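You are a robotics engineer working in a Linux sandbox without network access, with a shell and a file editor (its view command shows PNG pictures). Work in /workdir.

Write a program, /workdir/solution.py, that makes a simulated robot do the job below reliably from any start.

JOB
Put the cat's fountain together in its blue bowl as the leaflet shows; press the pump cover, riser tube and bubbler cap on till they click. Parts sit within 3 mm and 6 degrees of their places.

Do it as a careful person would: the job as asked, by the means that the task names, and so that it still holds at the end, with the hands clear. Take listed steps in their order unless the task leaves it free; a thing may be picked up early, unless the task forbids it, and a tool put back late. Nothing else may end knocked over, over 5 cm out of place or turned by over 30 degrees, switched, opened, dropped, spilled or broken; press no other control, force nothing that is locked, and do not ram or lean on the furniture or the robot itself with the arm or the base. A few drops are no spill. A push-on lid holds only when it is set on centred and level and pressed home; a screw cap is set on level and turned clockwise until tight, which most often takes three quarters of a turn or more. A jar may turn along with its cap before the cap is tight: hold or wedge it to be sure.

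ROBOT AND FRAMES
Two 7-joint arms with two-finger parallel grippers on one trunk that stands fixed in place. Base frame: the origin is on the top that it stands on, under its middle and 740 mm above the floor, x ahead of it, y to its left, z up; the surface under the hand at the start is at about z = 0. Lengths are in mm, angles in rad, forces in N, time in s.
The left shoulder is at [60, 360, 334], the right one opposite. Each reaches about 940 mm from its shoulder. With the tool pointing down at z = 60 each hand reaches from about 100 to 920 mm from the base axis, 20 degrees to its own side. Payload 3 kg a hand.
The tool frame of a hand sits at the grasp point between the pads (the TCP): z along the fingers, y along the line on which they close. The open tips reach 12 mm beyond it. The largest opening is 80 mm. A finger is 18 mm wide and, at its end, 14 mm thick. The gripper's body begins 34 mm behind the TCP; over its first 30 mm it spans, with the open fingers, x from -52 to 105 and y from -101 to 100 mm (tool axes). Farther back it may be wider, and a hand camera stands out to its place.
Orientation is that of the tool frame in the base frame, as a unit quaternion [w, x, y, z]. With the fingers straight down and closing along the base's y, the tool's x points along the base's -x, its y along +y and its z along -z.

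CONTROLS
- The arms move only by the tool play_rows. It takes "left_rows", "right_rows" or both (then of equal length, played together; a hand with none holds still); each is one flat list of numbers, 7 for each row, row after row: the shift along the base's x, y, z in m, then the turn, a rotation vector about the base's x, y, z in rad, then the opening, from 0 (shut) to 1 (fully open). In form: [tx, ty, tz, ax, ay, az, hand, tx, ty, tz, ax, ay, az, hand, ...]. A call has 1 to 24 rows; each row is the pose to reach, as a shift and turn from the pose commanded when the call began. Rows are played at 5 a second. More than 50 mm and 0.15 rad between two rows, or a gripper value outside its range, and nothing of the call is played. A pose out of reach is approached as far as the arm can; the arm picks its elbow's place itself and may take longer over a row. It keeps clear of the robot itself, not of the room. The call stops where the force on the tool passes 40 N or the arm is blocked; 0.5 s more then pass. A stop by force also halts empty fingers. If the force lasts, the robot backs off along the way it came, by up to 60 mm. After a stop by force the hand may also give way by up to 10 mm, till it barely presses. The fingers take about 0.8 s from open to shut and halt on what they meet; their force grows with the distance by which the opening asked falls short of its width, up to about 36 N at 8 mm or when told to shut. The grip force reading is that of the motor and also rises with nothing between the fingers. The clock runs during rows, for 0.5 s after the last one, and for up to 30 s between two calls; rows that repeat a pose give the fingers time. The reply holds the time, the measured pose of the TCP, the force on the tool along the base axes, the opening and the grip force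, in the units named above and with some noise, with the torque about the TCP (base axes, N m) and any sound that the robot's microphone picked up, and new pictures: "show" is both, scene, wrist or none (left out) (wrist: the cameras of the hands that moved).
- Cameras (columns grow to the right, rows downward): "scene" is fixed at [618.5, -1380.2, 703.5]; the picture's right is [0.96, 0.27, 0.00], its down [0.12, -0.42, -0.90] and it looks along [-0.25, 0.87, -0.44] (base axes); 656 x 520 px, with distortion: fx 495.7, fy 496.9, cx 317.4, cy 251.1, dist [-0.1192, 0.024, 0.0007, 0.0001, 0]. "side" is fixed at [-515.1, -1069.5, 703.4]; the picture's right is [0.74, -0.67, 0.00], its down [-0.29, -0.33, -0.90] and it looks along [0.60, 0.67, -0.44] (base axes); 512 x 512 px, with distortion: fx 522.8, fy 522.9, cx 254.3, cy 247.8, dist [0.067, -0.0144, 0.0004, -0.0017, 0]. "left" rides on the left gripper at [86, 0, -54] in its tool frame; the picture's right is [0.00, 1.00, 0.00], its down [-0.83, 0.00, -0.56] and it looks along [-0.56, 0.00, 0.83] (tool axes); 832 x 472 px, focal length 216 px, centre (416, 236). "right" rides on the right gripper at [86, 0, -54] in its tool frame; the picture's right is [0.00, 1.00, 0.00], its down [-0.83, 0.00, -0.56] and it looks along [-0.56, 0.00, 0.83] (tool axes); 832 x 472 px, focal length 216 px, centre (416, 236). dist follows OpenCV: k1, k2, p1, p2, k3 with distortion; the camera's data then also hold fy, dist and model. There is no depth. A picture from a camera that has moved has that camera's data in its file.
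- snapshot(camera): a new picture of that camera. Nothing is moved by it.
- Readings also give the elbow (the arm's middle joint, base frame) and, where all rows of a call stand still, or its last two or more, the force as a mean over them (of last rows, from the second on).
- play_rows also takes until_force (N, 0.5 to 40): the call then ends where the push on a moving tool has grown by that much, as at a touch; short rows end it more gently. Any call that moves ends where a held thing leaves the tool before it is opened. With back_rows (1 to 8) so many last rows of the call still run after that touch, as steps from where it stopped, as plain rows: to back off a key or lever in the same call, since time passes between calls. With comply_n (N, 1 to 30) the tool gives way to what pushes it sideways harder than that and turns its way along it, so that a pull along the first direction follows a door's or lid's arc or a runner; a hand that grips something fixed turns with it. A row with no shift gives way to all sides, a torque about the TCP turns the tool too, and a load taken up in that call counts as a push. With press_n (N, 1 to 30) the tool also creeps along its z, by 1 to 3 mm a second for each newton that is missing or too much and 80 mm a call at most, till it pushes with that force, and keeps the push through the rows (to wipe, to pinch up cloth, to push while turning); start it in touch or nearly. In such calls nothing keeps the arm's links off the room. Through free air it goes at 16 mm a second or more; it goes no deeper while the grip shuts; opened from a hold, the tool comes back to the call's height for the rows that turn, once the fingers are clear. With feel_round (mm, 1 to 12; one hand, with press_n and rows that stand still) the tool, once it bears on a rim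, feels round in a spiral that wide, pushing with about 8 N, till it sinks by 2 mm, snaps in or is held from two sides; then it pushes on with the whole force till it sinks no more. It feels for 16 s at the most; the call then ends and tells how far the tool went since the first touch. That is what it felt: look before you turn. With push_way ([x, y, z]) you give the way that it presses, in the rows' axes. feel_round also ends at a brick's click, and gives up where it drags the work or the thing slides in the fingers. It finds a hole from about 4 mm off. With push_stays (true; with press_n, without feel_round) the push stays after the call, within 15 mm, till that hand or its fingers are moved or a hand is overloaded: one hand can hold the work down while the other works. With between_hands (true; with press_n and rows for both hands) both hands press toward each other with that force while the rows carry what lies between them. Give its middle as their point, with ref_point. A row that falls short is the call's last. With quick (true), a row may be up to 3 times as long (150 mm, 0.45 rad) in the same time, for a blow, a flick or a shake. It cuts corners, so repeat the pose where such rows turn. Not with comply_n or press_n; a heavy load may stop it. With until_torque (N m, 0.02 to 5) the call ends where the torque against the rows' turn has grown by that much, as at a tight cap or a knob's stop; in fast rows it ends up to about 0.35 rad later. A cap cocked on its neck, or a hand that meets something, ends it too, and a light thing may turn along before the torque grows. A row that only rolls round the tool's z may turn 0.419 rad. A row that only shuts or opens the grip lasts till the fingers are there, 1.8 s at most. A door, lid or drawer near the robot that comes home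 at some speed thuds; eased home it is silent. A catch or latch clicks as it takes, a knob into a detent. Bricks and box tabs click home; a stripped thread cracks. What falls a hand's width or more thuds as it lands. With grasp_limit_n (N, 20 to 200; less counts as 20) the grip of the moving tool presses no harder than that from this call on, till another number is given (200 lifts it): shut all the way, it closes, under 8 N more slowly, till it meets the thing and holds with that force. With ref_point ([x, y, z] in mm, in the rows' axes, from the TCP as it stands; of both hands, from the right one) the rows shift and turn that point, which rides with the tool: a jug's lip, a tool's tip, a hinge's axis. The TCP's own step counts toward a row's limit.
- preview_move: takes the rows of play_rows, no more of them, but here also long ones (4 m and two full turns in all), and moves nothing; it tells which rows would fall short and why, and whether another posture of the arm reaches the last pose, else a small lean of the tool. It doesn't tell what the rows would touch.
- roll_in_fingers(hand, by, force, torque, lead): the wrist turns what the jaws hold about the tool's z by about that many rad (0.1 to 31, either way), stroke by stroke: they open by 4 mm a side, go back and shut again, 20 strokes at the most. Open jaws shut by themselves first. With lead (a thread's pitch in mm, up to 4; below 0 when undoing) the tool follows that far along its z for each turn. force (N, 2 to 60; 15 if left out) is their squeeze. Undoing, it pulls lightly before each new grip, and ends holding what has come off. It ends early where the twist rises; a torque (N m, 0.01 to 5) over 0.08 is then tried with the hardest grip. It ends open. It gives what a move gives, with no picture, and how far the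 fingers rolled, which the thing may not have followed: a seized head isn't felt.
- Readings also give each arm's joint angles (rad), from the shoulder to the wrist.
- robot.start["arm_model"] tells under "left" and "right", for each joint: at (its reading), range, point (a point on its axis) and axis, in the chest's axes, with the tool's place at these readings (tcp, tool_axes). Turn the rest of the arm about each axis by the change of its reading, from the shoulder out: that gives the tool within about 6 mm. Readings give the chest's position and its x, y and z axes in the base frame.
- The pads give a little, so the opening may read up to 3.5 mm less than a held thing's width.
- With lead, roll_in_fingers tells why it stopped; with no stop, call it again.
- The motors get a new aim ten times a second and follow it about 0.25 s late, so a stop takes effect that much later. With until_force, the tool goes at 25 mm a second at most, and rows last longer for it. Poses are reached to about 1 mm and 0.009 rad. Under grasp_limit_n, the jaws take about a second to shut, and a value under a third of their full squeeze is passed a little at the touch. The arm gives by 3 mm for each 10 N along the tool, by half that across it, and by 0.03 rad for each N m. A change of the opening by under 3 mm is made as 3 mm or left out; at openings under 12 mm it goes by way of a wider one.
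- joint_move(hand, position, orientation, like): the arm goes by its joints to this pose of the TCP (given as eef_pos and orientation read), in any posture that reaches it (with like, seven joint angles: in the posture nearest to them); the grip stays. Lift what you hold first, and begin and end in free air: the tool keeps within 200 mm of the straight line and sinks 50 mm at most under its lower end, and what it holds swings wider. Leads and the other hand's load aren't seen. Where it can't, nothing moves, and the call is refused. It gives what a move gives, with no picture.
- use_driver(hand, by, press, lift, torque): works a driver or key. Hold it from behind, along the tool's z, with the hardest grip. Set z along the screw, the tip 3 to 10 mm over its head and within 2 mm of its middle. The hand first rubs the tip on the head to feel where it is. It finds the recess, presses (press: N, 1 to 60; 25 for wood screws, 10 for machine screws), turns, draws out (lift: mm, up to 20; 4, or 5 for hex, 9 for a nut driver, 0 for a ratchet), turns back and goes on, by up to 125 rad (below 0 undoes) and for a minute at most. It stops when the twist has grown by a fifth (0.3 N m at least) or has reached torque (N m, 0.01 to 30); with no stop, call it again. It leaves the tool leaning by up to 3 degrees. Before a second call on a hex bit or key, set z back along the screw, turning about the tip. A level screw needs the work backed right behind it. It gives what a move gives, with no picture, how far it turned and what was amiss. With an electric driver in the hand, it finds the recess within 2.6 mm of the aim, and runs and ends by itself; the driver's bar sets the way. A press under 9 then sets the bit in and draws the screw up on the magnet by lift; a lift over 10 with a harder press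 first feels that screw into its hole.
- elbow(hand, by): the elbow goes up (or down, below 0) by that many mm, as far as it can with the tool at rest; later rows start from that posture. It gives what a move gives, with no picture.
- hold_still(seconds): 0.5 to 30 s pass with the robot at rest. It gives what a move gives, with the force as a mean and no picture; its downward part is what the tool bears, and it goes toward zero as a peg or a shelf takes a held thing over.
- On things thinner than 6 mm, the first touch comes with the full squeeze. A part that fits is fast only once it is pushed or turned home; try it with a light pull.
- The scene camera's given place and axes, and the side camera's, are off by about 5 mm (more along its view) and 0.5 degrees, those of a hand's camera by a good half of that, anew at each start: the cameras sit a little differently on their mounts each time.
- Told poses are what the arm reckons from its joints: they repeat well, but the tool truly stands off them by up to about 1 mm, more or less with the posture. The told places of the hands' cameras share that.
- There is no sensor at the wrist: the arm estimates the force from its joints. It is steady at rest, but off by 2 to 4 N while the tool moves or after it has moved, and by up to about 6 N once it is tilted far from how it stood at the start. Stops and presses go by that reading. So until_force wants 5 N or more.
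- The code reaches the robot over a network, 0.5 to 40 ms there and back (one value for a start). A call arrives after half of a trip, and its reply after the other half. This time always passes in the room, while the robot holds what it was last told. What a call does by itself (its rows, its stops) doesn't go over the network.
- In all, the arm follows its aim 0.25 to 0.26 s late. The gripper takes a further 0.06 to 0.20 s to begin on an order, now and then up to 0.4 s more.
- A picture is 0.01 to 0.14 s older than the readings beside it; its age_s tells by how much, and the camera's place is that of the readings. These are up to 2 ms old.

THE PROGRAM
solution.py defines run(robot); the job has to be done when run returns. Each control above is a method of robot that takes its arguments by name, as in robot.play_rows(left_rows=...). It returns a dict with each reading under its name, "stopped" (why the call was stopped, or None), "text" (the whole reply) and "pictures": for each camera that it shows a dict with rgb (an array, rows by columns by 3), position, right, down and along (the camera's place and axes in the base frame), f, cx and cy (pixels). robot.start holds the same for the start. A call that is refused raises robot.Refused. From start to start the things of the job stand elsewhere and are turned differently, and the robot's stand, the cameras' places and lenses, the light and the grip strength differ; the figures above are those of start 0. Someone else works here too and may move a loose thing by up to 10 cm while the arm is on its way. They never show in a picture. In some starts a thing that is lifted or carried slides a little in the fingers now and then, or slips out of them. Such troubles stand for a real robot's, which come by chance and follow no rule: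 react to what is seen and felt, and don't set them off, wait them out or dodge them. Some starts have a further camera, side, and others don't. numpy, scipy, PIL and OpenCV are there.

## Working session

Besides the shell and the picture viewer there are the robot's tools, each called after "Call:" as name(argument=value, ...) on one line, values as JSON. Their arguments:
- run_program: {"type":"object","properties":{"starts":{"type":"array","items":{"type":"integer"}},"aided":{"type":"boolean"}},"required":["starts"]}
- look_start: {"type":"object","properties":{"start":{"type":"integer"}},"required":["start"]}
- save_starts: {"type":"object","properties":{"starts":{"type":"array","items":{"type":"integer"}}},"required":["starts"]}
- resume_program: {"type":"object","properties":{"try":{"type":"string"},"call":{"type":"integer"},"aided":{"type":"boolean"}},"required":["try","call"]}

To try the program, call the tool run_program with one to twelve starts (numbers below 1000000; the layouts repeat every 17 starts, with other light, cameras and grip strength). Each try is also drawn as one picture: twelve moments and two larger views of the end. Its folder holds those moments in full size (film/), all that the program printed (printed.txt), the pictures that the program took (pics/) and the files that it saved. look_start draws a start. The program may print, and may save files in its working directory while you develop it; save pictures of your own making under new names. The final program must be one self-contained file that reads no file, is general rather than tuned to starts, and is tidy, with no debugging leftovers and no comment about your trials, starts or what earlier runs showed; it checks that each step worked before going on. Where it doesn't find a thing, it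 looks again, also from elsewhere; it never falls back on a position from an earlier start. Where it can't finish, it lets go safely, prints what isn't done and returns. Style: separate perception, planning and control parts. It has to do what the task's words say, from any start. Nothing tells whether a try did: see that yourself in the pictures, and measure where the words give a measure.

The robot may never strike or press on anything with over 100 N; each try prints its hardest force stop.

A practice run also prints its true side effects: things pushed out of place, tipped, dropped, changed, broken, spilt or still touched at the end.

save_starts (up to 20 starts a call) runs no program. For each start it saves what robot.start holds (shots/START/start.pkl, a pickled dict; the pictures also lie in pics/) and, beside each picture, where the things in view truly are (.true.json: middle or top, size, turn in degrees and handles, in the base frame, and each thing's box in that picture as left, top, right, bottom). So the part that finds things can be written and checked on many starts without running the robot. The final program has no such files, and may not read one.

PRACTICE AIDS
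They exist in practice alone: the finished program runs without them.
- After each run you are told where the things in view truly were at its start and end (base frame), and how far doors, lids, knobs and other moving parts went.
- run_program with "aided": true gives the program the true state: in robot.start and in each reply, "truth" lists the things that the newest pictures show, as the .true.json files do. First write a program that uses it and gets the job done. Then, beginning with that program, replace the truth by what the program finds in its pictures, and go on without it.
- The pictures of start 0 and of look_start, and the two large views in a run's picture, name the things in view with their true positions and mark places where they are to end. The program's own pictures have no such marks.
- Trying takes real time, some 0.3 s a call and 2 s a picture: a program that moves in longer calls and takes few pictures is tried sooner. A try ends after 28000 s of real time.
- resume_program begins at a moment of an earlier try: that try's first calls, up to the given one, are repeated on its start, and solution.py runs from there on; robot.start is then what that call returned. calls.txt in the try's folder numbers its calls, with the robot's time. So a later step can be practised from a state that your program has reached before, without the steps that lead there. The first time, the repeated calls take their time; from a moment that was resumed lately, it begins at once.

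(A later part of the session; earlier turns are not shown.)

```bash
cd /workdir; cat src/f_job.py
```

```text
# ======================================================================================
# The job
# ======================================================================================

class Job:
    """Ties perception, planning and control together."""
    ATTEMPTS = 7
    PARKING = Pose(np.array([400.0, 300.0, 250.0]), tool_axes(0.0))
    FOLDED = np.array([0, 0, 0, 2.8, 2.7, -0.3, 0])
    LOOKOUTS = [(100, -300), (260, -360), (260, -60), (260, 240), (100, 280)]
    MORE_LOOKOUTS = [(20, 400), (380, 120), (200, 60), (380, -200), (170, -170), (20, -420)]
    NUDGES = [(0, 0), (0, 0), (1.3, 0), (-1.3, 0), (0, 1.3), (0, -1.3), (2.6, 0), (-2.6, 0)]

    def __init__(self, robot):
        readings = dict(robot.start)
        self.idle_arm, self.arm = Arm(robot, "left", readings), Arm(robot, "right", readings)
        self.planner, self.table = Planner(self.arm.kinematics), Table()
        self.handling = Handling(self.planner, self.table, self.idle_arm.balls)
        self.mount = Pose(np.zeros(3))
        self.survey = self.held = self.grip = self.haven = self.bowl_home = None
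        self.at_bowl = self.FOLDED

    @property
    def to_do(self):
        return STEPS[max(len(self.table.fitted) - 1, 0):]

    def run(self):
        try:
            self.persist(self.prepare, lambda: None)
            while self.to_do:
                self.persist(self.install, self.recover)
        except Trouble:
            print("Not done:", ", ".join(part.name for part in self.to_do))
        else:
            print("The fountain is assembled.")
        self.withdraw()

    def persist(self, step, remedy):
        for attempt in range(self.ATTEMPTS):
            try:
                if attempt:
                    remedy()
                return step()
            except Trouble as trouble:
                print(f"{self.to_do[0].name}: {trouble}")
        raise Trouble

    # ---- getting about ----

    def travel(self, joints, around, arm=None, level=False):
        arm = arm or self.arm
        planner = self.planner if arm is self.arm else Planner(arm.kinematics)
        if joints is None:
            raise Trouble("no posture of the arm suits")
        for attempt in range(10):
            way = planner.route(arm.joints, joints, around, level and attempt < 5)
            try:
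                for posture in way or ():
                    arm.move_joints(posture)
            except Blocked as blocked:
                planner.refused.append(blocked.joints)
                continue
            if way:
                return
        raise Trouble("the arm finds no way")

    def carry(self, station):
        around = replace(self.handling.around(self.held.kind.width, held=self.held), travel_gap=12.0)
        self.travel(station.joints, around, level=True)
        self.check_grip()

    def park_idle_arm(self):
        around = replace(self.handling.aloft(), other_arm=self.arm.balls)
        choice = Planner(self.idle_arm.kinematics).posture_for([self.PARKING], around, self.idle_arm.joints)
        self.travel(choice and choice[1], around, self.idle_arm)
        self.handling.other_arm = self.idle_arm.balls

    def withdraw(self):
        try:
            self.free_hand()
            self.travel(self.lookout(self.LOOKOUTS[1]), self.handling.aloft())
        except Trouble as trouble:
            print("Could not withdraw:", trouble)

    # ---- looking ----

    def look(self):
        return View(self.arm.snapshot(), self.arm.pose, self.arm.width, self.mount)

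    def look_from(self, joints):
        self.travel(joints, self.handling.aloft())
        return self.look()

    def lookout(self, place):
        """A posture that has the camera straight above a place, which is given from the arm's foot."""
        headings = np.arctan2(place[1], place[0]) / 2 + np.radians([0, 20, -20, 40, -40])
        target = np.r_[self.arm.kinematics.shoulder[:2] + place, 0]
        return self.handling.posture(self.handling.aimed_at(target, 280, headings, [-34]), self.arm.joints)

    def look_round(self, lookouts, earlier=()):
        postures = (self.lookout(place) for place in lookouts)
        views = [*earlier, *(self.look_from(joints) for joints in postures if joints is not None)]
        self.survey = Survey(views, self.arm.kinematics.shoulder)
        self.table.leaflet_x = self.survey.leaflet_x

    def take_stock(self):
        """Find the loose things in the survey; where some are missing, look from elsewhere too."""
        wanted = [STAND, *self.to_do]
        self.table.loose = self.survey.inventory(wanted, self.table.loose, self.table.fitted)
        if len(self.table.loose) < len(wanted):
            self.look_round(self.MORE_LOOKOUTS, self.survey.views)
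            self.table.loose = self.survey.inventory(wanted, self.table.loose, self.table.fitted)
        self.table.unexplained = self.survey.unexplained(self.table.things())

    def prepare(self):
        """Make room, find the bowl, calibrate the camera on it, and find the parts."""
        self.park_idle_arm()
        self.look_round(self.LOOKOUTS)
        if not (bowl := self.survey.find_bowl()):
            self.look_round(self.MORE_LOOKOUTS, self.survey.views)
            bowl = self.survey.find_bowl()
        if not bowl:
            raise Trouble("the bowl is not to be seen")
        place, views = bowl.pose.at, []
        inward = self.arm.kinematics.shoulder - place
        for turn, back in ((0, 0), (1.4, 0), (-1.4, 0), (0, 60)):
            pose = upright(place, np.arctan2(inward[1], inward[0]) + turn).carrying(
                Pose(np.array([-back, 0, 96]), tool_axes(0.0)))
            views.append(self.look_from(self.handling.posture([pose], self.arm.joints if views else self.FOLDED)))
        mount, bowl = calibrate(views, bowl)
        if bowl.support < SEEN:
            raise Trouble("the bowl is not where it was seen")
        self.mount, self.table.fitted, self.at_bowl = mount, [bowl], self.arm.joints
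        for view in self.survey.views:
            view.mount_at(mount)
        self.look_round((), self.survey.views)
        self.take_stock()

    def confirm(self, thing, view):
        """Measure a loose thing from nearby."""
        seen = track(view, thing, self.table.things(thing), (7, 7, 0), STANDING, any_turn=True)
        if seen.support < SEEN:
            self.table.loose.remove(thing)
            raise Trouble("it is not where it was seen")
        self.table.update(thing, seen)
        return seen

    def watch_bowl(self, view, hiding):
        """Measure the bowl, if enough of it shows; gives the height at which the table seems to be."""
        bowl = self.table.find(BOWL)
        others = self.table.things(bowl) + hiding
        if not measurable(view, bowl, others):
            return 0 * UP
        seen = track(view, bowl, others, (6, 6, 0), LEVEL)
        if seen.support < SEEN:
            raise Trouble("the bowl is not where it was seen")
        self.table.move_bowl(seen.pose.at)
        return seen.pose.at[2] * UP

    def watch_held(self, view):
        """Measure how the held part sits in the fingers; gives it in the base frame."""
        part = self.held.kind
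        guess = Thing(replace(part, shape=part.squashed or part.shape), view.tool.carrying(self.held.pose))
        seen = track(view, guess, self.table.things())
        pose = seen.pose if seen.support > SEEN else guess.pose
        self.held = Thing(part, view.tool.inverse().carrying(pose))
        return Thing(part, pose)

    def aim(self):
        """Look at the held part, the bowl and the part's guide; gives the seat."""
        self.check_grip()
        part, view = self.held.kind, self.look()
        hiding = [self.watch_held(view)]
        lift = self.watch_bowl(view, hiding)
        guide = self.table.find(part.guide)
        others = self.table.things(guide) + hiding
        if part.guide not in (BOWL, HOLDER) and measurable(view, guide, others):
            seen = sight([view], guide.shifted(lift), (0, 0, 0), STANDING, others)
            if seen.support > 0.5:
                self.table.update(guide, seen.shifted((guide.pose.at - seen.pose.at) * UP))
        return self.table.seat_of(part).shifted(lift)

    # ---- handling ----

    def holds(self):
        return self.held and abs(self.arm.width - self.held.kind.width) < 7

    def check_grip(self):
        if not self.holds():
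            raise Trouble("it slipped out of the fingers")

    def foot(self):
        return self.arm.pose.to_outer(self.held.pose.at)

    def tool_for(self, axes, foot):
        """The pose of the tool, near the given axes, that holds the part upright with its foot at a place."""
        axes = Rotation.align_vectors(UP, axes @ self.held.pose.axes[:, 2])[0].as_matrix() @ axes
        return Pose(foot - axes @ self.held.pose.at, axes)

    def approach(self, station, opening):
        self.arm.set_opening(opening)
        self.travel(station.joints, self.handling.around(opening))

    def come_down(self, corners):
        """Lead the open fingers from the first pose to the last, or back again if they are stopped."""
        self.arm.follow(corners[1:], 8.0, until_force=10)
        if np.linalg.norm(self.arm.pose.at - corners[-1].at) > 2.5:
            self.arm.follow(corners[-2::-1])
            raise Trouble("something is in the fingers' way")

    def take(self, thing, station, grip):
        """Come down on a part, grip it and lift it."""
        part, tool = thing.kind, station.frame.carrying(grip)
        corners = [tool.shifted(step) for step in station.way]
        self.come_down([*corners, tool])
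        self.arm.set_opening(part.width - 4 if part.squashed else 0, grasp_limit_n=40)
        spin = upright((0, 0, 0), yaw_of(station.frame.inverse().carrying(thing.pose)))
        self.held, self.grip = Thing(part, grip.inverse().carrying(spin)), grip
        if not self.holds():
            self.let_go(part.opening, corners[::-1])
            raise Trouble("the fingers missed it")
        self.table.loose.remove(thing)
        self.arm.follow(corners[::-1], 10.0)
        self.check_grip()

    def let_go(self, opening, corners):
        """Open and draw back; gives the part as it was left."""
        left = replace(self.held, pose=self.arm.pose.carrying(self.held.pose))
        self.held = None
        self.arm.set_opening(opening)
        self.arm.follow(corners, 10.0)
        return left

    def set_down(self):
        """Stand the held part in the place that is kept free for it."""
        station = self.haven
        self.carry(station)
        self.watch_held(self.look())
        tool = self.tool_for(station.frame.carrying(self.grip).axes, station.frame.at)
        self.arm.follow([tool.shifted(10 * UP)], until_force=10)
        self.arm.follow([tool.shifted(-0.8 * UP)], 2.0, until_force=6)
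        self.check_grip()
        left = self.let_go(self.held.kind.opening, [tool.shifted(station.way[0])])
        self.table.loose.insert(0, Thing(left.kind, upright((*left.pose.at[:2], station.frame.at[2]), yaw_of(left.pose))))

    def view_of(self, thing):
        """A close picture of a thing, from wherever the camera has a free view of it."""
        return self.look_from(self.handling.viewpoint(thing, self.arm.joints))

    def slide_bowl(self, shift):
        """Hold the bowl by its rim and slide it along the table."""
        station = self.handling.sliding(shift, self.arm.joints)
        self.approach(station, RIM_OPENING)
        self.watch_bowl(self.look(), [])
        place = self.table.find(BOWL).pose.at
        tool = upright(place, yaw_of(station.frame)).carrying(RIM_GRIP)
        self.come_down([tool.shifted(30 * UP), tool.shifted(18 * UP), tool])
        self.arm.set_opening(0, grasp_limit_n=20)
        if 1 < self.arm.width < 9:
            self.arm.follow([tool.shifted(shift)], 6.0, until_force=15)
            self.table.move_bowl(place + self.arm.pose.at - tool.at)
        self.arm.set_opening(RIM_OPENING)
        self.arm.follow([self.arm.pose.shifted(30 * UP)])
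        self.watch_bowl(self.look(), [])

    def return_bowl(self):
        """Slide the bowl back if it was slid aside, as soon as the way is free."""
        if self.bowl_home is not None:
            shift = self.bowl_home - self.table.find(BOWL).pose.at
            if self.handling.sliding(shift, self.arm.joints):
                self.slide_bowl(shift)
                self.bowl_home = None

    def stage(self, thing):
        """Bring a part from an awkward place to a handy one, or else slide the bowl out of the way for that."""
        thing = self.confirm(thing, self.view_of(thing))
        if transfer := self.handling.staging(thing, self.arm.joints):
            self.haven = transfer.put
            self.approach(transfer.take, thing.kind.opening)
            self.take(thing, transfer.take, transfer.grip)
            self.set_down()
        elif (shift := self.handling.making_room(thing, self.arm.joints)) is not None:
            if self.bowl_home is None:
                self.bowl_home = self.table.find(BOWL).pose.at
            self.slide_bowl(shift)
        else:
            raise Trouble("there is no way to grip it")

    def fetch(self, part):
        """Take a part as it must be held; gives the station at its seat."""
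        for _ in range(6):
            thing = next((thing for thing in self.table.loose if thing.kind is part), None)
            if not thing:
                raise Trouble("it is not to be seen")
            if not (transfer := self.handling.fitting(thing, self.at_bowl)):
                self.stage(thing)
                continue
            self.approach(transfer.take, part.opening)
            seen = self.confirm(thing, self.look())
            shift = (seen.pose.at - thing.pose.at) * (1, 1, 0)
            self.haven = replace(transfer.take, frame=transfer.take.frame.shifted(shift))
            if self.handling.is_clear(seen, self.haven.frame, transfer.grip):
                self.take(seen, self.haven, transfer.grip)
                return transfer.put
        raise Trouble("there is no room to grip it")

    def insert(self, station):
        """Lower the held part into its seat, with small changes of aim if it is blocked, and press it home."""
        part, axes = self.held.kind, station.frame.carrying(self.grip).axes
        seat = self.aim()
        entry = (part.entry - part.seat) * UP
        steps = [*station.way, entry + 8 * UP] if len(station.way) > 1 else [entry + 8 * UP]
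        self.arm.follow([self.tool_for(axes, seat.at + step) for step in steps], 10.0, until_force=10)
        for nudge in self.NUDGES:
            seat = self.aim().shifted(station.frame.axes[:, :2] @ nudge)
            self.arm.follow([self.tool_for(axes, seat.at + entry + 3 * UP)])
            spacing = max(1.5, (entry[2] + 5) / 22)
            reply = self.arm.follow([self.tool_for(axes, seat.at - 1.5 * UP)], spacing, until_force=15)
            self.check_grip()
            if self.foot()[2] < seat.at[2] + 2.5 and (not part.clicks or clicked(reply) or self.arm.press_till_click()):
                return
            self.arm.follow([self.tool_for(axes, self.foot() * (1, 1, 0) + (part.entry + 8) * UP)], 6.0)
        raise Trouble("it does not go into its seat")

    def check_seated(self, left):
        """Look, from two sides if need be, whether a part that was let go sits in its place."""
        part = left.kind
        for look in (self.look, lambda: self.view_of(left)):
            view = look()
            seen = track(view, left, self.table.things())
            off = seen.pose.at - self.watch_bowl(view, [seen]) - self.table.seat_of(part).at
            if seen.support > SEEN and np.linalg.norm(off) < 2.7 and seen.tilt < np.radians(4.5):
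                self.table.fitted.append(Thing(part, upright((*seen.pose.at[:2], part.seat), yaw_of(seen.pose))))
                return
        self.table.loose.insert(0, seen)
        raise Trouble("it does not sit in its place")

    def install(self):
        part = self.to_do[0]
        station = self.fetch(part)
        self.carry(station)
        self.at_bowl = self.arm.joints
        self.insert(station)
        self.check_seated(self.let_go(part.width + 8, [self.arm.pose.shifted(station.way[-1])]))
        self.return_bowl()

    # ---- after a mishap ----

    def free_hand(self):
        """Rise, and set down what the hand still holds."""
        self.arm.follow([self.arm.pose.shifted(max(110 - self.arm.pose.at[2], 10) * UP)], until_force=15)
        if self.holds():
            self.set_down()
        self.held = None
        self.arm.set_opening(FULL_OPENING)

    def recover(self):
        self.free_hand()
        self.look_round(self.LOOKOUTS)
        bowl, *contents = self.table.fitted
        seen = self.survey.check(bowl, contents)
        if seen.support < SEEN:
            self.table.move_bowl(self.survey.check(bowl, contents, 110.0).pose.at)
        self.take_stock()


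def run(robot):
    Job(robot).run()
```

```bash
cd /workdir; cat src/a_head.py src/b_shape.py
```

```text
"""Assemble the cat fountain in its bowl, in the order of the leaflet.

The right arm does the work and sees with its hand camera.  The file has five parts:
the catalogue of parts, perception, planning, control, and the job that ties them together.
Lengths are in mm, angles in rad and forces in N, in the base frame unless said otherwise.
"""
import re
from collections import Counter
from dataclasses import dataclass, field, replace
from itertools import islice

import cv2
import numpy as np
from scipy.ndimage import gaussian_filter, maximum_filter, minimum_filter
from scipy.optimize import least_squares
from scipy.sparse.csgraph import dijkstra
from scipy.spatial.transform import Rotation

UP = np.array([0.0, 0.0, 1.0])


class Trouble(Exception):
    """A step did not go as it should."""


def turn_about(axis, angle):
    """Rotation matrices about x, y or z (axis 0, 1, 2) for an angle or an array of angles."""
    angle = np.asarray(angle, float)
    i, j = (axis + 1) % 3, (axis + 2) % 3
    matrix = np.zeros(angle.shape + (3, 3))
    matrix[..., axis, axis] = 1.0
    matrix[..., i, i] = matrix[..., j, j] = np.cos(angle)
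    matrix[..., j, i] = np.sin(angle)
    matrix[..., i, j] = -np.sin(angle)
    return matrix


def unit(vectors):
    return vectors / np.maximum(np.linalg.norm(vectors, axis=-1, keepdims=True), 1e-9)


def apart(points, place):
    """Level distance."""
    return np.linalg.norm((points - place)[..., :2], axis=-1)


def circle(radius, height, count=8):
    return turn_about(2, np.linspace(0, 2 * np.pi, count, endpoint=False)) @ (radius, 0, height)


def box_edges(low, high, spacing):
    """Points along the edges of a box."""
    ticks = [np.linspace(a, b, int((b - a) / spacing) + 2) for a, b in zip(low, high)]
    points = np.stack(np.meshgrid(*ticks), -1).reshape(-1, 3)
    on_face = np.isclose(points, low) | np.isclose(points, high)
    return points[on_face.sum(1) >= 2]


@dataclass(frozen=True, eq=False)
class Pose:
    """A frame: its origin, and its axes as the columns of a matrix."""
    at: np.ndarray
    axes: np.ndarray = field(default_factory=lambda: np.eye(3))

    def to_outer(self, points):
        return np.asarray(points, float) @ self.axes.T + self.at

    def to_inner(self, points):
        return (np.asarray(points, float) - self.at) @ self.axes

    def carrying(self, inner):
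        """The outer pose of a frame that is given in this one."""
        return Pose(self.to_outer(inner.at), self.axes @ inner.axes)

    def inverse(self):
        return Pose(-self.at @ self.axes, self.axes.T)

    def shifted(self, shift):
        return Pose(self.at + shift, self.axes)

    def moved(self, shift, turn):
        """Shifted, and turned about its own origin by a rotation vector, in outer axes."""
        return Pose(self.at + shift, Rotation.from_rotvec(turn).as_matrix() @ self.axes)

    def step_to(self, other):
        """The shift and the rotation vector that lead to another pose."""
        return other.at - self.at, Rotation.from_matrix(other.axes @ self.axes.T).as_rotvec()

    def line_to(self, other, spacing):
        """Poses along the straight way to another pose, without this one."""
        shift, turn = self.step_to(other)
        count = int(max(np.linalg.norm(shift) / spacing, np.linalg.norm(turn) / 0.12)) + 1
        return [self.moved(shift * k / count, turn * k / count) for k in range(1, count + 1)]


def tool_axes(heading, lean=0.0, roll=0.0):
    """Axes of a tool that points down, with its camera looking along the heading.

    A positive lean swings the fingers towards the heading and lowers the camera;
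    the roll then raises one end of the gripper's body.
    """
    return turn_about(2, heading) @ turn_about(1, np.pi - lean) @ turn_about(0, roll)


def heading_of(axes):
    """The heading of a tool, as tool_axes takes it."""
    return np.arctan2(-axes[0, 1], axes[1, 1])


def yaw_of(pose):
    """The heading of an upright frame."""
    return np.arctan2(pose.axes[1, 0], pose.axes[0, 0])


def upright(at, heading=0.0):
    return Pose(np.array(at, float), turn_about(2, heading))


# ======================================================================================
# The parts
# ======================================================================================

FULL_OPENING = 80.0
FINGER_TIP = 11.0
FINGER_HALF_WIDTH = 9.0
CAMERA_AT = np.array([86.0, 0.0, -54.0])
CAMERA_ALONG = np.array([-0.56, 0.0, 0.83])
FINGER_BOXES = [((-9, 0, -6), (9, 14, FINGER_TIP)), ((-9, 8, -14), (9, 20, -6)), ((-10, 11, -36), (10, 26, -14))]


class Shape:
    """A solid of revolution, given by the (radius, height) corners of its section."""
    CELL = 0.25
    period = 0.0

    def __init__(self, *corners):
        self.body = self
        self.corners = np.array(corners, float)
        self.radius, self.height = self.corners.max(axis=0)
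        cells = np.round(self.corners / self.CELL).astype(np.int32) + (0, 1)
        section = cv2.fillPoly(np.zeros(cells.max(axis=0)[::-1] + 2, np.uint8), [cells], 1)
        self.section = cv2.erode(section, np.ones((3, 3))) > 0

    def contains(self, points):
        rows, columns = self.section.shape
        out = np.hypot(points[..., 0], points[..., 1]) / self.CELL + 0.5
        up = points[..., 2] / self.CELL + 1.5
        return self.section[np.clip(up, 0, rows - 1).astype(int), np.minimum(out, columns - 1).astype(int)]

    def edges(self, eye, spacing):
        """Points on the creases and on the contour as seen from the eye, and their tangents."""
        points, tangents = [], []
        for (r, z), (next_r, next_z) in zip(self.corners, np.roll(self.corners, -1, axis=0)):
            if r == 0:
                continue
            angles = np.linspace(0, 2 * np.pi, int(np.clip(6.3 * r / spacing, 8, 120)), endpoint=False)
            points.append(turn_about(2, angles) @ (r, 0, z))
            tangents.append(turn_about(2, angles)[:, :, 1])
            count = int(abs(next_z - z) / spacing)
            if count == 0:
                continue
            side = np.array([next_r - r, 0, next_z - z])
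            cosine = (r + (eye[2] - z) * side[0] / side[2]) / max(np.hypot(*eye[:2]), 1e-6)
            if abs(cosine) < 1:
                line = (r, 0, z) + side * (np.arange(count)[:, None] + 0.5) / count
                for turn in turn_about(2, np.arctan2(eye[1], eye[0]) + np.arccos(cosine) * np.array([1, -1])):
                    points.append(line @ turn.T)
                    tangents.append(np.tile(turn @ unit(side), (count, 1)))
        return np.vstack(points), np.vstack(tangents)


class Block:
    """A box between two corners."""

    def __init__(self, low, high):
        self.low, self.high = np.array(low, float), np.array(high, float)

    def contains(self, points):
        return ((points > self.low + 0.2) & (points < self.high - 0.2)).all(-1)

    def edges(self, eye, spacing):
        points = box_edges(self.low, self.high, spacing)
        along = ~(np.isclose(points, self.low) | np.isclose(points, self.high))
        return points[along.any(1)], along[along.any(1)].astype(float)


class Holes:
    """Small round holes in a level face."""

    def __init__(self, radius, centres):
        self.radius, self.centres = radius, np.array(centres, float)

    def contains(self, points):
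        return np.zeros(points.shape[:-1], bool)

    def edges(self, eye, spacing):
        turns = turn_about(2, np.linspace(0, 2 * np.pi, int(np.clip(9 * self.radius / spacing, 4, 12)), endpoint=False))
        points = self.centres[:, None] + turns @ (self.radius, 0, 0)
        return points.reshape(-1, 3), np.tile(turns[:, :, 1], (len(self.centres), 1))


class Compound:
    """A round body with features that repeat about its axis."""

    def __init__(self, body, repeats, features):
        self.body, self.radius, self.height = body, body.radius, body.height
        self.period = 2 * np.pi / repeats
        self.members = [(body, upright((0, 0, 0)))] + [
            (shape, upright((0, 0, 0), self.period * k).carrying(pose))
            for shape, pose in features for k in range(repeats)]

    def contains(self, points):
        return np.any([shape.contains(pose.to_inner(points)) for shape, pose in self.members], axis=0)

    def edges(self, eye, spacing):
        found = [(pose, *shape.edges(pose.to_inner(eye), spacing)) for shape, pose in self.members]
        return (np.vstack([pose.to_outer(points) for pose, points, _ in found]),
                np.vstack([tangents @ pose.axes.T for pose, _, tangents in found]))


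def ring(inner, outer, bottom, top):
    return Shape((inner, bottom), (outer, bottom), (outer, top), (inner, top))


# Colours, against the white of the gripper: the middle and the spread of
# log(red / green), log(blue / green) and log(brightness).
WOOD = (0.31, -0.28, -0.9), (0.11, 0.13, 0.9)
BLUE = (-0.38, 0.20, -0.9), (0.15, 0.10, 0.7)
BLACK = (0.02, -0.02, -1.7), (0.09, 0.09, 0.45)
GREY = (0.01, 0.00, -0.75), (0.07, 0.07, 0.45)
WHITE = (0.03, -0.05, -0.3), (0.07, 0.08, 0.45)
STEEL = (0.03, -0.05, -0.5), (0.07, 0.08, 0.8)
GREEN = (-0.60, -0.08, -0.8), (0.25, 0.10, 0.6)
PINK = (0.47, 0.16, -0.5), (0.16, 0.09, 0.7)
YELLOW = (0.14, -1.00, -0.5), (0.10, 0.30, 0.5)


@dataclass(frozen=True, eq=False)
class Kind:
    """What a thing looks like; bulk lists the (radius, top) of the cylinders that cover it."""
    name: str
    colour: tuple
    shape: Shape
    bulk: tuple


@dataclass(frozen=True, eq=False)
class Part(Kind):
    """A part of the fountain: how it is held, and where it ends in the bowl."""
    width: float          # between the pads
    tips: float           # height of the fingers' lowest point over its foot
    entry: float          # height of its foot over the table where the fit begins
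    seat: float           # height of its foot over the table when it is home
    guide: Kind           # the fitted thing that shows where it goes
    leans: tuple = (0,)   # of the tool, in degrees, in the order of choice
    clicks: bool = False
    squashed: Shape = None  # how a soft part looks in the fingers

    @property
    def opening(self):
        return self.width + 12

    @property
    def rise(self):
        """How far above its grip the fingers are well clear of it."""
        return max(22.0, self.shape.height - self.tips + 12)

    def grip(self, lean):
        """The pose of the tool in the part's frame, for a lean in degrees."""
        lean = np.radians(lean)
        reach = FINGER_TIP * np.cos(lean) + FINGER_HALF_WIDTH * abs(np.sin(lean))
        return Pose((self.tips + reach) * UP, tool_axes(0.0, lean))

    def slight_grip(self, lean, reach):
        """A high, leaning grip in which the fingers reach only so far past the part's axis."""
        lean = np.radians(lean)
        sine, cosine = abs(np.sin(lean)), np.cos(lean)
        back = FINGER_TIP * sine + FINGER_HALF_WIDTH * cosine - reach
        lowest = self.tips + 3 - max(2 * FINGER_HALF_WIDTH * cosine - reach, 0) * sine / cosine
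        return Pose(np.array([-back * np.sign(lean), 0, lowest + FINGER_TIP * cosine + FINGER_HALF_WIDTH * sine]),
                    tool_axes(0.0, lean))


@dataclass(frozen=True, eq=False)
class Thing:
    """A thing at a pose; support is the share of its edges that the pictures bore out."""
    kind: Kind
    pose: Pose
    support: float = 1.0

    @property
    def middle(self):
        return self.pose.to_outer(self.kind.shape.height / 2 * UP)

    @property
    def tilt(self):
        return np.arccos(np.clip(self.pose.axes[2, 2], -1, 1))

    def shifted(self, shift):
        return replace(self, pose=self.pose.shifted(shift))

    def overlaps(self, other):
        return apart(self.middle, other.middle) < self.kind.shape.radius + other.kind.shape.radius - 6


BOWL = Kind("bowl", BLUE,
            Shape((0, 0), (86, 0), (92, 10), (92, 57.6), (90.4, 60), (88.4, 60), (86.8, 58.8), (86.8, 36.2),
                  (77.8, 36.2), (77.8, 6.2), (19.5, 6.2), (19.5, 12.2), (17.3, 12.2), (16.4, 11), (16.4, 6.2),
                  (0, 6.2)),
            bulk=((92, 60),))
RIM_GRIP = Pose(np.array([0.0, 89.4, 57.0]), tool_axes(0.0))
RIM_OPENING = 18.0
STAND = Kind("impeller stand", WHITE, Shape((0, 0), (19, 0), (19, 4), (9, 4), (9, 11), (6.3, 11), (6.3, 4), (0, 4)),
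             bulk=((19, 4), (9, 11)))
IN_STAND = upright((0, 0, 4))
WELL_AT = upright((55, 0, 0))
WELL_HOLES = Holes(2.7, [(0, 0, 3), *circle(12, 3, 6)])
RIB = Block((34, -1.2, 3), (85.5, 1.2, 6))
VANE = Block((2.6, -0.6, 18.2), (9.5, 0.6, 26.8))

MOTOR = Part("pump motor", BLACK,
             Shape((0, 0), (15, 0), (16, 1), (16, 18), (12.6, 18), (12.6, 21), (11.5, 22), (6.6, 22), (5.5, 20.8),
                   (5.5, 5.5), (0, 5.5)),
             bulk=((16, 22),), width=32, tips=11, entry=12, seat=6, guide=BOWL)
IMPELLER = Part("impeller", WHITE,
                Compound(Shape((0, 0), (5, 0), (5, 16.6), (9.3, 16.6), (9.3, 18.2), (2.7, 18.2), (2.7, 26.8),
                               (0, 26.8)), 6, [(VANE, upright((0, 0, 0)))]),
                bulk=((9.5, 27),), width=19, tips=18.5, entry=28, seat=11.5, guide=MOTOR, leans=(0, 10, 15))
COVER = Part("pump cover", GREY,
             Shape((13, 0), (16, 0), (16, 18), (15, 19), (6, 19), (6, 28), (5, 29), (3.9, 29), (3.9, 17), (13, 17)),
             bulk=((16, 19), (6, 29)), width=32, tips=5, entry=28, seat=24, guide=MOTOR, clicks=True)
FOAM = Part("foam sleeve", BLACK, ring(20, 27.5, 0, 26),
            bulk=((27.5, 26),), width=55, tips=13, entry=12, seat=6, guide=BOWL, leans=(0, -10),
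            squashed=ring(18.7, 25.7, 0, 26))
RISER = Part("riser tube", WHITE,
             Shape((6, 0), (9, 0), (9, 62), (6.3, 62.4), (6.3, 69), (5.3, 70), (3.7, 70), (3.7, 10)),
             bulk=((9, 70),), width=18, tips=33, entry=53, seat=43, guide=COVER, clicks=True)
HOLDER = Part("filter holder", WHITE,
              Compound(Shape((17.4, 0), (86.5, 0), (86.5, 3), (21.1, 3), (21.1, 22), (17.4, 22)), 2,
                       [(ring(20.6, 24, 3, 9.5), WELL_AT), (WELL_HOLES, WELL_AT),
                        (RIB, upright((0, 0, 0), np.pi / 3)), (RIB, upright((0, 0, 0), -np.pi / 3))]),
              bulk=((86.5, 10), (21, 22)), width=42, tips=11.5, entry=60, seat=36, guide=BOWL, leans=(-47, -52))
CARTRIDGE = Part("charcoal cartridge", GREEN, Shape((0, 0), (19, 0), (20, 1), (20, 14.6), (17.3, 16), (0, 16)),
                 bulk=((20, 16),), width=40, tips=8.8, entry=46, seat=39, guide=HOLDER, leans=(15, 10, 20, 0))
DISC = Part("drinking disc", STEEL,
            Shape((9.4, 0), (17, 0), (17, 3), (84, 3), (81, 6), (14, 6), (14, 22), (9.4, 22)),
            bulk=((84, 6), (14, 22)), width=28, tips=8, entry=105, seat=54, guide=RISER, leans=(-47, -52))
CUP = Part("spout cup", PINK, Shape((9.4, 0), (14.4, 0), (27, 17.3), (27, 28), (12, 22.6), (12, 28), (9.4, 28)),
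           bulk=((27, 28),), width=54, tips=12, entry=105, seat=76, guide=DISC, leans=(0, -10, 10))
CAP = Part("bubbler cap", YELLOW, Shape((6.5, 0), (12, 0), (12, 12.3), (8, 16), (0, 16), (0, 10), (6.5, 10)),
           bulk=((12, 16),), width=24, tips=2.5, entry=113, seat=105, guide=CUP, clicks=True)
STEPS = [MOTOR, IMPELLER, COVER, FOAM, RISER, HOLDER, CARTRIDGE, CARTRIDGE, DISC, CUP, CAP]
```

```bash
cd /workdir; cat src/c1_view.py src/c2_fit.py src/c3_survey.py
```

```text
# ======================================================================================
# Perception
# ======================================================================================

def sample(image, pixels):
    """Values of an image at an array of (column, row) places."""
    flat = pixels.reshape(-1, 2).astype(np.float32)
    padded = np.vstack([flat, np.zeros((-len(flat) % 1000, 2), np.float32)]).reshape(-1, 1000, 2)
    values = cv2.remap(image, padded, None, cv2.INTER_CUBIC, borderMode=cv2.BORDER_REPLICATE)
    return values.reshape(-1, image.shape[2])[:len(flat)].reshape(pixels.shape[:-1] + (-1,))


class View:
    """One picture of a hand camera, with the state of the hand that took it."""
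    LAST_FREE_ROW = 412
    GRIPPER_BODY = np.s_[-30:-8, 250:-250]

    def __init__(self, picture, tool, opening, mount):
        axes = np.column_stack([picture["right"], picture["down"], picture["along"]])
        self.told = Pose(np.array(picture["position"], float), Rotation.from_matrix(axes).as_matrix())
        self.mount_at(mount)
        self.tool, self.opening = tool, opening
        self.focal, self.centre = picture["f"], np.array([picture["cx"], picture["cy"]]) - 0.5
        self.rgb = picture["rgb"].astype(np.float32)
        self.light = self.rgb ** 2
        smooth = cv2.GaussianBlur(self.rgb, (0, 0), 0.7)
        across, down = cv2.Sobel(smooth, -1, 1, 0) / 8, cv2.Sobel(smooth, -1, 0, 1) / 8
        energy = (across ** 2 + down ** 2).sum(-1)
        doubled_angle = ((across + 1j * down) ** 2).sum(-1)
        self.edge_field = (doubled_angle / (energy + 0.6 * cv2.blur(energy, (5, 5)) + 6)).astype(np.complex64)
        self.tint = None

    def mount_at(self, mount):
        """Place the camera by its true pose in its told one."""
        self.camera = self.told.carrying(mount)

    def likeness(self, colour):
        """For each pixel, how near it comes to a colour: from 0 to 1."""
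        if self.tint is None:
            smooth = cv2.GaussianBlur(self.rgb, (0, 0), 0.8) + 8
            red, green, blue = np.log(smooth / np.median(smooth[self.GRIPPER_BODY], axis=(0, 1))).transpose(2, 0, 1)
            self.tint = np.dstack([red - green, blue - green, (red + green + blue) / 3])
        middle, spread = np.float32(colour)
        return np.exp(-0.5 * (((self.tint - middle) / spread) ** 2).sum(-1))

    def read(self, image, pixels):
        """The values of an image of the picture's size at the nearest pixels."""
        columns = np.clip(pixels[..., 0] + 0.5, 0, image.shape[1] - 1).astype(int)
        rows = np.clip(pixels[..., 1] + 0.5, 0, image.shape[0] - 1).astype(int)
        return image[rows, columns]

    def pixels(self, points_in_camera):
        return points_in_camera[..., :2] / np.maximum(points_in_camera[..., 2:], 1) * self.focal + self.centre

    def project(self, points):
        return self.pixels(self.camera.to_inner(points))

    def in_frame(self, pixels):
        return ((pixels > 3) & (pixels < (self.rgb.shape[1] - 4, self.LAST_FREE_ROW))).all(-1)

    def in_sight(self, points, solids=()):
        """Which points are in the picture, hidden neither by the fingers nor by any (shape, pose)."""
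        seen = self.in_frame(self.project(points))
        ranges = np.linalg.norm(points - self.camera.at, axis=1)
        rays = (points - self.camera.at) / ranges[:, None]
        eye, slopes = self.tool.to_inner(self.camera.at), rays @ self.tool.axes + 1e-9
        for low, high in FINGER_BOXES:
            box = np.array([low, high]) + (0, self.opening / 2, 0) + [[-1.5], [1.5]]
            for corners in (box, box * (1, -1, 1)):
                crossings = (corners[:, None] - eye) / slopes
                seen &= crossings.min(0).max(1) > np.minimum(crossings.max(0).min(1), ranges)
        for shape, pose in solids:
            size = np.hypot(shape.radius, shape.height / 2)
            middle = pose.to_outer(shape.height / 2 * UP) - self.camera.at
            near = seen & (np.linalg.norm(np.cross(rays, middle), axis=1) < size)
            steps = np.minimum((rays[near] @ middle)[:, None] + np.arange(-size, size, 1.0), ranges[near, None] - 0.3)
            along = np.float32(rays[near] @ pose.axes)[:, None] * np.maximum(steps, 0, dtype=np.float32)[..., None]
            seen[near] = ~shape.contains(np.float32(pose.to_inner(self.camera.at)) + along).any(1)
        return seen

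    def edges_of(self, shape, pose, others=(), spacing=3.0):
        """The visible edge points of a shape, some pixels apart, and their tangents; in its frame."""
        eye = pose.to_inner(self.camera.at)
        points, tangents = shape.edges(eye, spacing * np.linalg.norm(eye) / self.focal)
        solids = [(shape, pose)] + [(other.kind.shape.body, other.pose) for other in others]
        seen = self.in_sight(pose.to_outer(points), solids)
        return points[seen], tangents[seen]

    def normals(self, points, tangents):
        """The pixels of edge points, and the direction across the edge there."""
        pixels = self.project(points)
        along = unit(self.project(points + 0.1 * tangents) - pixels)
        return pixels, along[:, ::-1] * (1, -1)

    def edge_match(self, pixels, normals):
        """How well the picture has edges at these pixels, across these normals: from -1 to 1."""
        return (self.read(self.edge_field, pixels) * (normals @ (1, -1j)) ** 2).real

    def nearest_edges(self, pixels, normals, reach):
        """How far along each normal the likeliest edge lies, and how distinct it is (0 to 1)."""
        offsets = np.arange(-reach - 1, reach + 1.01, 0.25)
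        line = pixels[:, None] + normals[:, None] * offsets[:, None]
        light = sum(sample(self.light, line + k * normals[:, None, ::-1] * (1, -1)) for k in (-1, 0, 1)) / 3
        level = np.sqrt(np.maximum(light, 1)).mean(axis=1, keepdims=True)
        contrast = np.linalg.norm((light[:, 4:] - light[:, :-4]) / (2 * level + 10), axis=-1)
        before, peak, after = contrast[:, :-2], contrast[:, 1:-1], contrast[:, 2:]
        offsets = offsets[3:-3]
        merit = peak * ((peak > before) & (peak >= after)) * np.exp(-(offsets / reach) ** 2)
        best = np.arange(len(pixels)), merit.argmax(1)
        nudge = (after - before)[best] / np.maximum(2 * (2 * peak - before - after)[best], 1e-6)
        distinct = peak[best] ** 2 / (peak[best] ** 2 + 50) * (merit[best] > 0)
        return offsets[best[1]] + 0.25 * np.clip(nudge, -1, 1), distinct


def nudged(pose, change):
    """A pose after a shift (mm) and a turn (hundredths of a rad) in its own axes."""
    return pose.carrying(Pose(change[:3], Rotation.from_rotvec(change[3:] / 100).as_matrix()))


def best_shift(views, shape, pose, spans, others):
    """The pose, shifted along the base's axes to where the shape's edges match best."""
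    nearest = min(np.linalg.norm(pose.at - view.camera.at) / view.focal for view in views)
    volume = np.prod([2 * span for span in spans if span])
    step = max(1.2 * nearest, (volume / 6000) ** (1 / np.count_nonzero(spans)))
    ticks = [step * np.arange(-int(span / step), int(span / step) + 1) for span in spans]
    shifts = np.stack(np.meshgrid(*ticks), -1).reshape(-1, 3)
    total = np.zeros(len(shifts))
    for view in views:
        points, tangents = view.edges_of(shape, pose, others, spacing=4.0)
        every = len(points) // 250 + 1
        points, tangents = pose.to_outer(points[::every]), tangents[::every] @ pose.axes.T
        moved = np.float32(view.camera.to_inner(points)) + np.float32(shifts @ view.camera.axes)[:, None]
        total += view.edge_match(view.pixels(moved), view.normals(points, tangents)[1]).sum(axis=1)
    return pose.shifted(shifts[total.argmax()])


def best_turn(views, shape, pose):
    """The pose, turned about its own axis to where the shape's features match best."""
    turns = turn_about(2, np.arange(0, shape.period, 0.6 / shape.radius))
    total = np.zeros(len(turns))
    for view in views:
        points, tangents = shape.edges(pose.to_inner(view.camera.at), 2.0 + shape.radius / 50)
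        for k, turn in enumerate(turns):
            turned = pose.to_outer(points @ turn.T)
            pixels, normals = view.normals(turned, tangents @ (pose.axes @ turn).T)
            total[k] += view.edge_match(pixels, normals)[view.in_sight(turned)].sum()
    return Pose(pose.at, pose.axes @ turns[total.argmax()])


def settle(views, shape, place, spread, others=(), reaches=(3.0, 2.0, 1.5)):
    """Fit numbers so that the edges of a shape lie on those in the pictures.

    place(numbers, view) gives the poses of the camera and of the shape.  The numbers start at
    zero, with the given spread.  Returns them, and the share of edge points that fit.
    """
    numbers, stiffness = np.zeros(len(spread)), np.diag(np.maximum(spread, 1e-3) ** -2.0)
    for reach in reaches:
        found = []
        for view in views:
            view.camera, pose = place(numbers, view)
            points, tangents = view.edges_of(shape, pose, others, spacing=2.0)
            if len(points) < 12:
                continue
            pixels, normals = view.normals(pose.to_outer(points), tangents @ pose.axes.T)
            tries = [place(numbers + step, view) for step in 0.01 * np.eye(len(spread))]
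            moved = np.array([view.pixels(camera.to_inner(pose.to_outer(points))) for camera, pose in tries])
            found.append((((moved - pixels) * normals).sum(-1).T / 0.01, *view.nearest_edges(pixels, normals, reach)))
        if not found:
            return numbers, 0.0
        slopes, offsets, weights = map(np.concatenate, zip(*found))
        change = np.zeros(len(spread))
        for _ in range(6):
            trust = weights / (1 + (4 * (slopes @ change - offsets) / reach) ** 2)
            change = np.linalg.solve(slopes.T @ (slopes * trust[:, None]) + stiffness,
                                     slopes.T @ (trust * offsets) - stiffness @ numbers)
        numbers = numbers + change
    return numbers, float((weights * (np.abs(slopes @ change - offsets) < 0.7)).sum() / (len(weights) + 4))


def sight(views, guess, spans, spread, others=(), any_turn=False):
    """Search for a thing round its guessed pose, then fit it closely.

    spans is how far to search along the base's axes; spread is the trust in the outcome
    of that search: three shifts and two tilts, along and about those axes.
    """
    shape, pose = guess.kind.shape, guess.pose
    if any(spans):
        pose = best_shift(views, shape.body if any_turn else shape, pose, spans, others)
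    if any_turn and shape.period:
        pose = best_shift(views, shape, best_turn(views, shape, pose), (2, 2, 0), others)

    def placed(numbers):
        spin = numbers[5] * pose.axes[:, 2]
        return pose.moved(numbers[:3], (np.r_[numbers[3:5], 0] + spin) / 100)

    numbers, support = settle(views, shape, lambda numbers, view: (view.camera, placed(numbers)),
                              np.r_[spread, 10 if shape.period else 0], others)
    return Thing(guess.kind, placed(numbers), support)


def calibrate(views, bowl):
    """The camera's true pose in its told one, and the bowl, from several views of the empty bowl."""
    loosely = [sight([view], bowl, (12, 12, 9), (3, 3, 3, 2, 2)).pose for view in views]
    marks = np.array([(0, 0, 6), (0, 0, 60)])
    spread = np.array([3, 3, 4, 0.6, 0.6, 0.6, 10, 10])

    def place(numbers, view):
        return nudged(view.told, numbers[:6]), bowl.pose.shifted(np.r_[numbers[6:], 0])

    def misfit(numbers):
        gaps = [camera.to_inner(pose.to_outer(marks)) - view.camera.to_inner(seen.to_outer(marks))
                for view, seen in zip(views, loosely) for camera, pose in [place(numbers, view)]]
        return np.r_[np.ravel(gaps) / 0.4, numbers / spread]

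    rough = least_squares(misfit, np.zeros(8), loss="soft_l1").x
    fine, support = settle(views, BOWL.shape, lambda numbers, view: place(rough + numbers, view), spread / 5)
    return nudged(Pose(np.zeros(3)), (rough + fine)[:6]), Thing(BOWL, place(rough + fine, views[0])[1], support)


STANDING = (2, 2, 0.2, 0, 0)
LEVEL = (2, 2, 1, 0, 0)
ADRIFT = (2, 2, 2, 3, 3)
SEEN = 0.42


def measurable(view, thing, others):
    """Whether enough of a thing should show in a picture to measure it."""
    return len(view.edges_of(thing.kind.shape, thing.pose, others, spacing=2.0)[0]) > 70


def track(view, guess, others, spans=(7, 7, 9), spread=ADRIFT, any_turn=False):
    """Fit a thing where it was last seen, unless it fits clearly better somewhere near."""
    near, far = (sight([view], guess, reach, spread, others, any_turn) for reach in ((0, 0, 0), spans))
    return far if far.support > near.support + 0.06 else near


def agreed(fits, within=5):
    """Of the fits to single pictures, the best pair that tells the same place, as one thing."""
    def backing(fit):
        return max((other.support for other in fits
                    if other is not fit and np.linalg.norm(other.middle - fit.middle) < within), default=0.0)

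    best = max(fits, key=lambda fit: fit.support + 0.9 * backing(fit))
    return replace(best, support=(best.support + backing(best)) / 2)


class Survey:
    """Finds things on the table in several pictures from above."""
    STEP = 5.0
    FOUND = 0.5
    SURE = 0.7

    def __init__(self, views, foot):
        self.views = views
        eyes = np.array([view.camera.at[:2] for view in views])
        ticks = [np.arange(low, high, self.STEP) for low, high in zip(eyes.min(0) - 240, eyes.max(0) + 260)]
        self.places = np.stack(np.meshgrid(*ticks, [0.0], indexing="ij"), -1)[:, :, 0]
        self.wood = [view.likeness(WOOD) for view in views]
        self.bare = self._map(self.wood) > 0.3
        paper = ~self.bare & (self._map([view.likeness(WHITE) for view in views]) > 0.3)
        paper &= self.places[..., 0] > foot[0] + 200
        long_edge = minimum_filter(paper, (1, int(230 / self.STEP)), mode="constant")
        self.leaflet_x = self.places[long_edge, 0].min(initial=ticks[0][-1]) - self.STEP
        self.room = np.minimum(apart(self.places, foot) - 65, self.leaflet_x - self.places[..., 0])

    def _map(self, images):
        """For each place on the table, the highest value in the pictures that show it."""
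        places = self.places.reshape(-1, 3)
        values = [view.read(image, view.project(places)) * view.in_sight(places)
                  for view, image in zip(self.views, images)]
        return np.max(values, axis=0).reshape(self.places.shape[:2])

    def unexplained(self, known):
        """The places where the table is not seen bare, though no known thing hides it."""
        places = self.places[~self.bare]
        for thing in known:
            places = places[apart(places, thing.middle) > thing.kind.shape.radius + thing.kind.shape.height / 2]
        return places

    def _colour_scores(self, kind):
        """How much each place looks like a thing of this colour with wood round it."""
        inside = np.vstack([circle(radius - 2.5, share * top, 6) for radius, top in kind.bulk for share in (0.2, 0.8)])
        outside = circle(kind.shape.radius + 14, 0)
        scores = []
        for view, wood in zip(self.views, self.wood):
            within, around = (view.read(image, view.project(self.places[..., None, :] + points)).mean(-1)
                              for image, points in ((view.likeness(kind.colour), inside), (wood, outside)))
            scores.append(within * (0.25 + around) * view.in_frame(view.project(self.places)))
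        return gaussian_filter(np.sort(scores, axis=0)[-3:].mean(axis=0), kind.shape.radius / 4 / self.STEP)

    def _nearest_views(self, place, known):
        """The three nearest views, those with a free line of sight first."""
        solids = [(other.kind.shape.body, other.pose) for other in known]
        return sorted(self.views, key=lambda view: np.linalg.norm(view.camera.at - place)
                      - 400 * view.in_sight(place + circle(15, 8), solids).mean())[:3]

    def check(self, guess, known, span=3.0):
        """What the nearest pictures make of a thing that is thought to be near a place."""
        return agreed([sight([view], guess, (span, span, 0), (2, 2, 0, 0, 0), known, True)
                       for view in self._nearest_views(guess.pose.at, known)])

    def _peaks(self, kind, known):
        """The free places that have most of a kind's colour: (score, place), the best first."""
        radius = kind.shape.radius
        scores = self._colour_scores(kind) * (self.room > radius - 5)
        for other in known:
            scores *= apart(self.places, other.middle) > other.kind.shape.radius + radius - 12
        peaks = (scores == maximum_filter(scores, int(3 + radius / 4))) & (scores > 0.2 * scores.max())
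        return sorted(zip(scores[peaks], self.places[peaks]), key=lambda peak: -peak[0])[:14]

    def find_bowl(self):
        """The bowl or None, as well as a camera that is not yet calibrated tells."""
        for _, place in self._peaks(BOWL, [])[:3]:
            seen = agreed([sight([view], Thing(BOWL, upright(place)), (24, 24, 9), (3, 3, 3, 2, 2))
                           for view in self._nearest_views(place, [])], 14)
            if seen.support > SEEN:
                return Thing(BOWL, upright(seen.pose.at * (1, 1, 0)), seen.support)
        return None

    def _candidates(self, kind, known, wanted):
        """Upright things of a kind that the pictures bear out, each with its merit."""
        found = []
        for score, place in self._peaks(kind, known):
            thing = self.check(Thing(kind, upright(place)), known, 9 + kind.shape.radius / 5)
            if thing.support > self.FOUND:
                found.append((thing.support + 0.5 * min(score, 0.5), thing))
            if sum(other.support > self.SURE for _, other in found) >= wanted:
                break
        return found

    def inventory(self, kinds, expected, fitted):
        """The loose things of these kinds: those that are still where expected, and those found anew."""
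        found = [thing for thing in expected if self.check(thing, fitted).support > self.FOUND]
        missing = list((Counter(kinds) - Counter(thing.kind for thing in found)).elements())
        found += self.find([kind for kind in missing if kind is not IMPELLER], fitted + found)
        if IMPELLER in missing:
            in_stands = [self.check(Thing(IMPELLER, thing.pose.carrying(IN_STAND)), fitted + [thing], 0)
                         for thing in found if thing.kind is STAND]
            found += [thing for thing in in_stands if thing.support > self.FOUND] or self.find([IMPELLER], fitted + found)
        return found

    def find(self, kinds, known):
        """As many as can be found of the listed kinds of thing, the large ones first."""
        found, missing = [], list(kinds)
        for least, most in ((50, np.inf), (0, 50)):
            group = [kind for kind in dict.fromkeys(kinds) if least < kind.shape.radius <= most]
            offers = [offer for kind in group for offer in self._candidates(kind, known + found, kinds.count(kind))]
            for _, thing in sorted(offers, key=lambda offer: -offer[0]):
                if thing.kind in missing and not any(thing.overlaps(other) for other in found):
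                    found.append(thing)
                    missing.remove(thing.kind)
        return found
```

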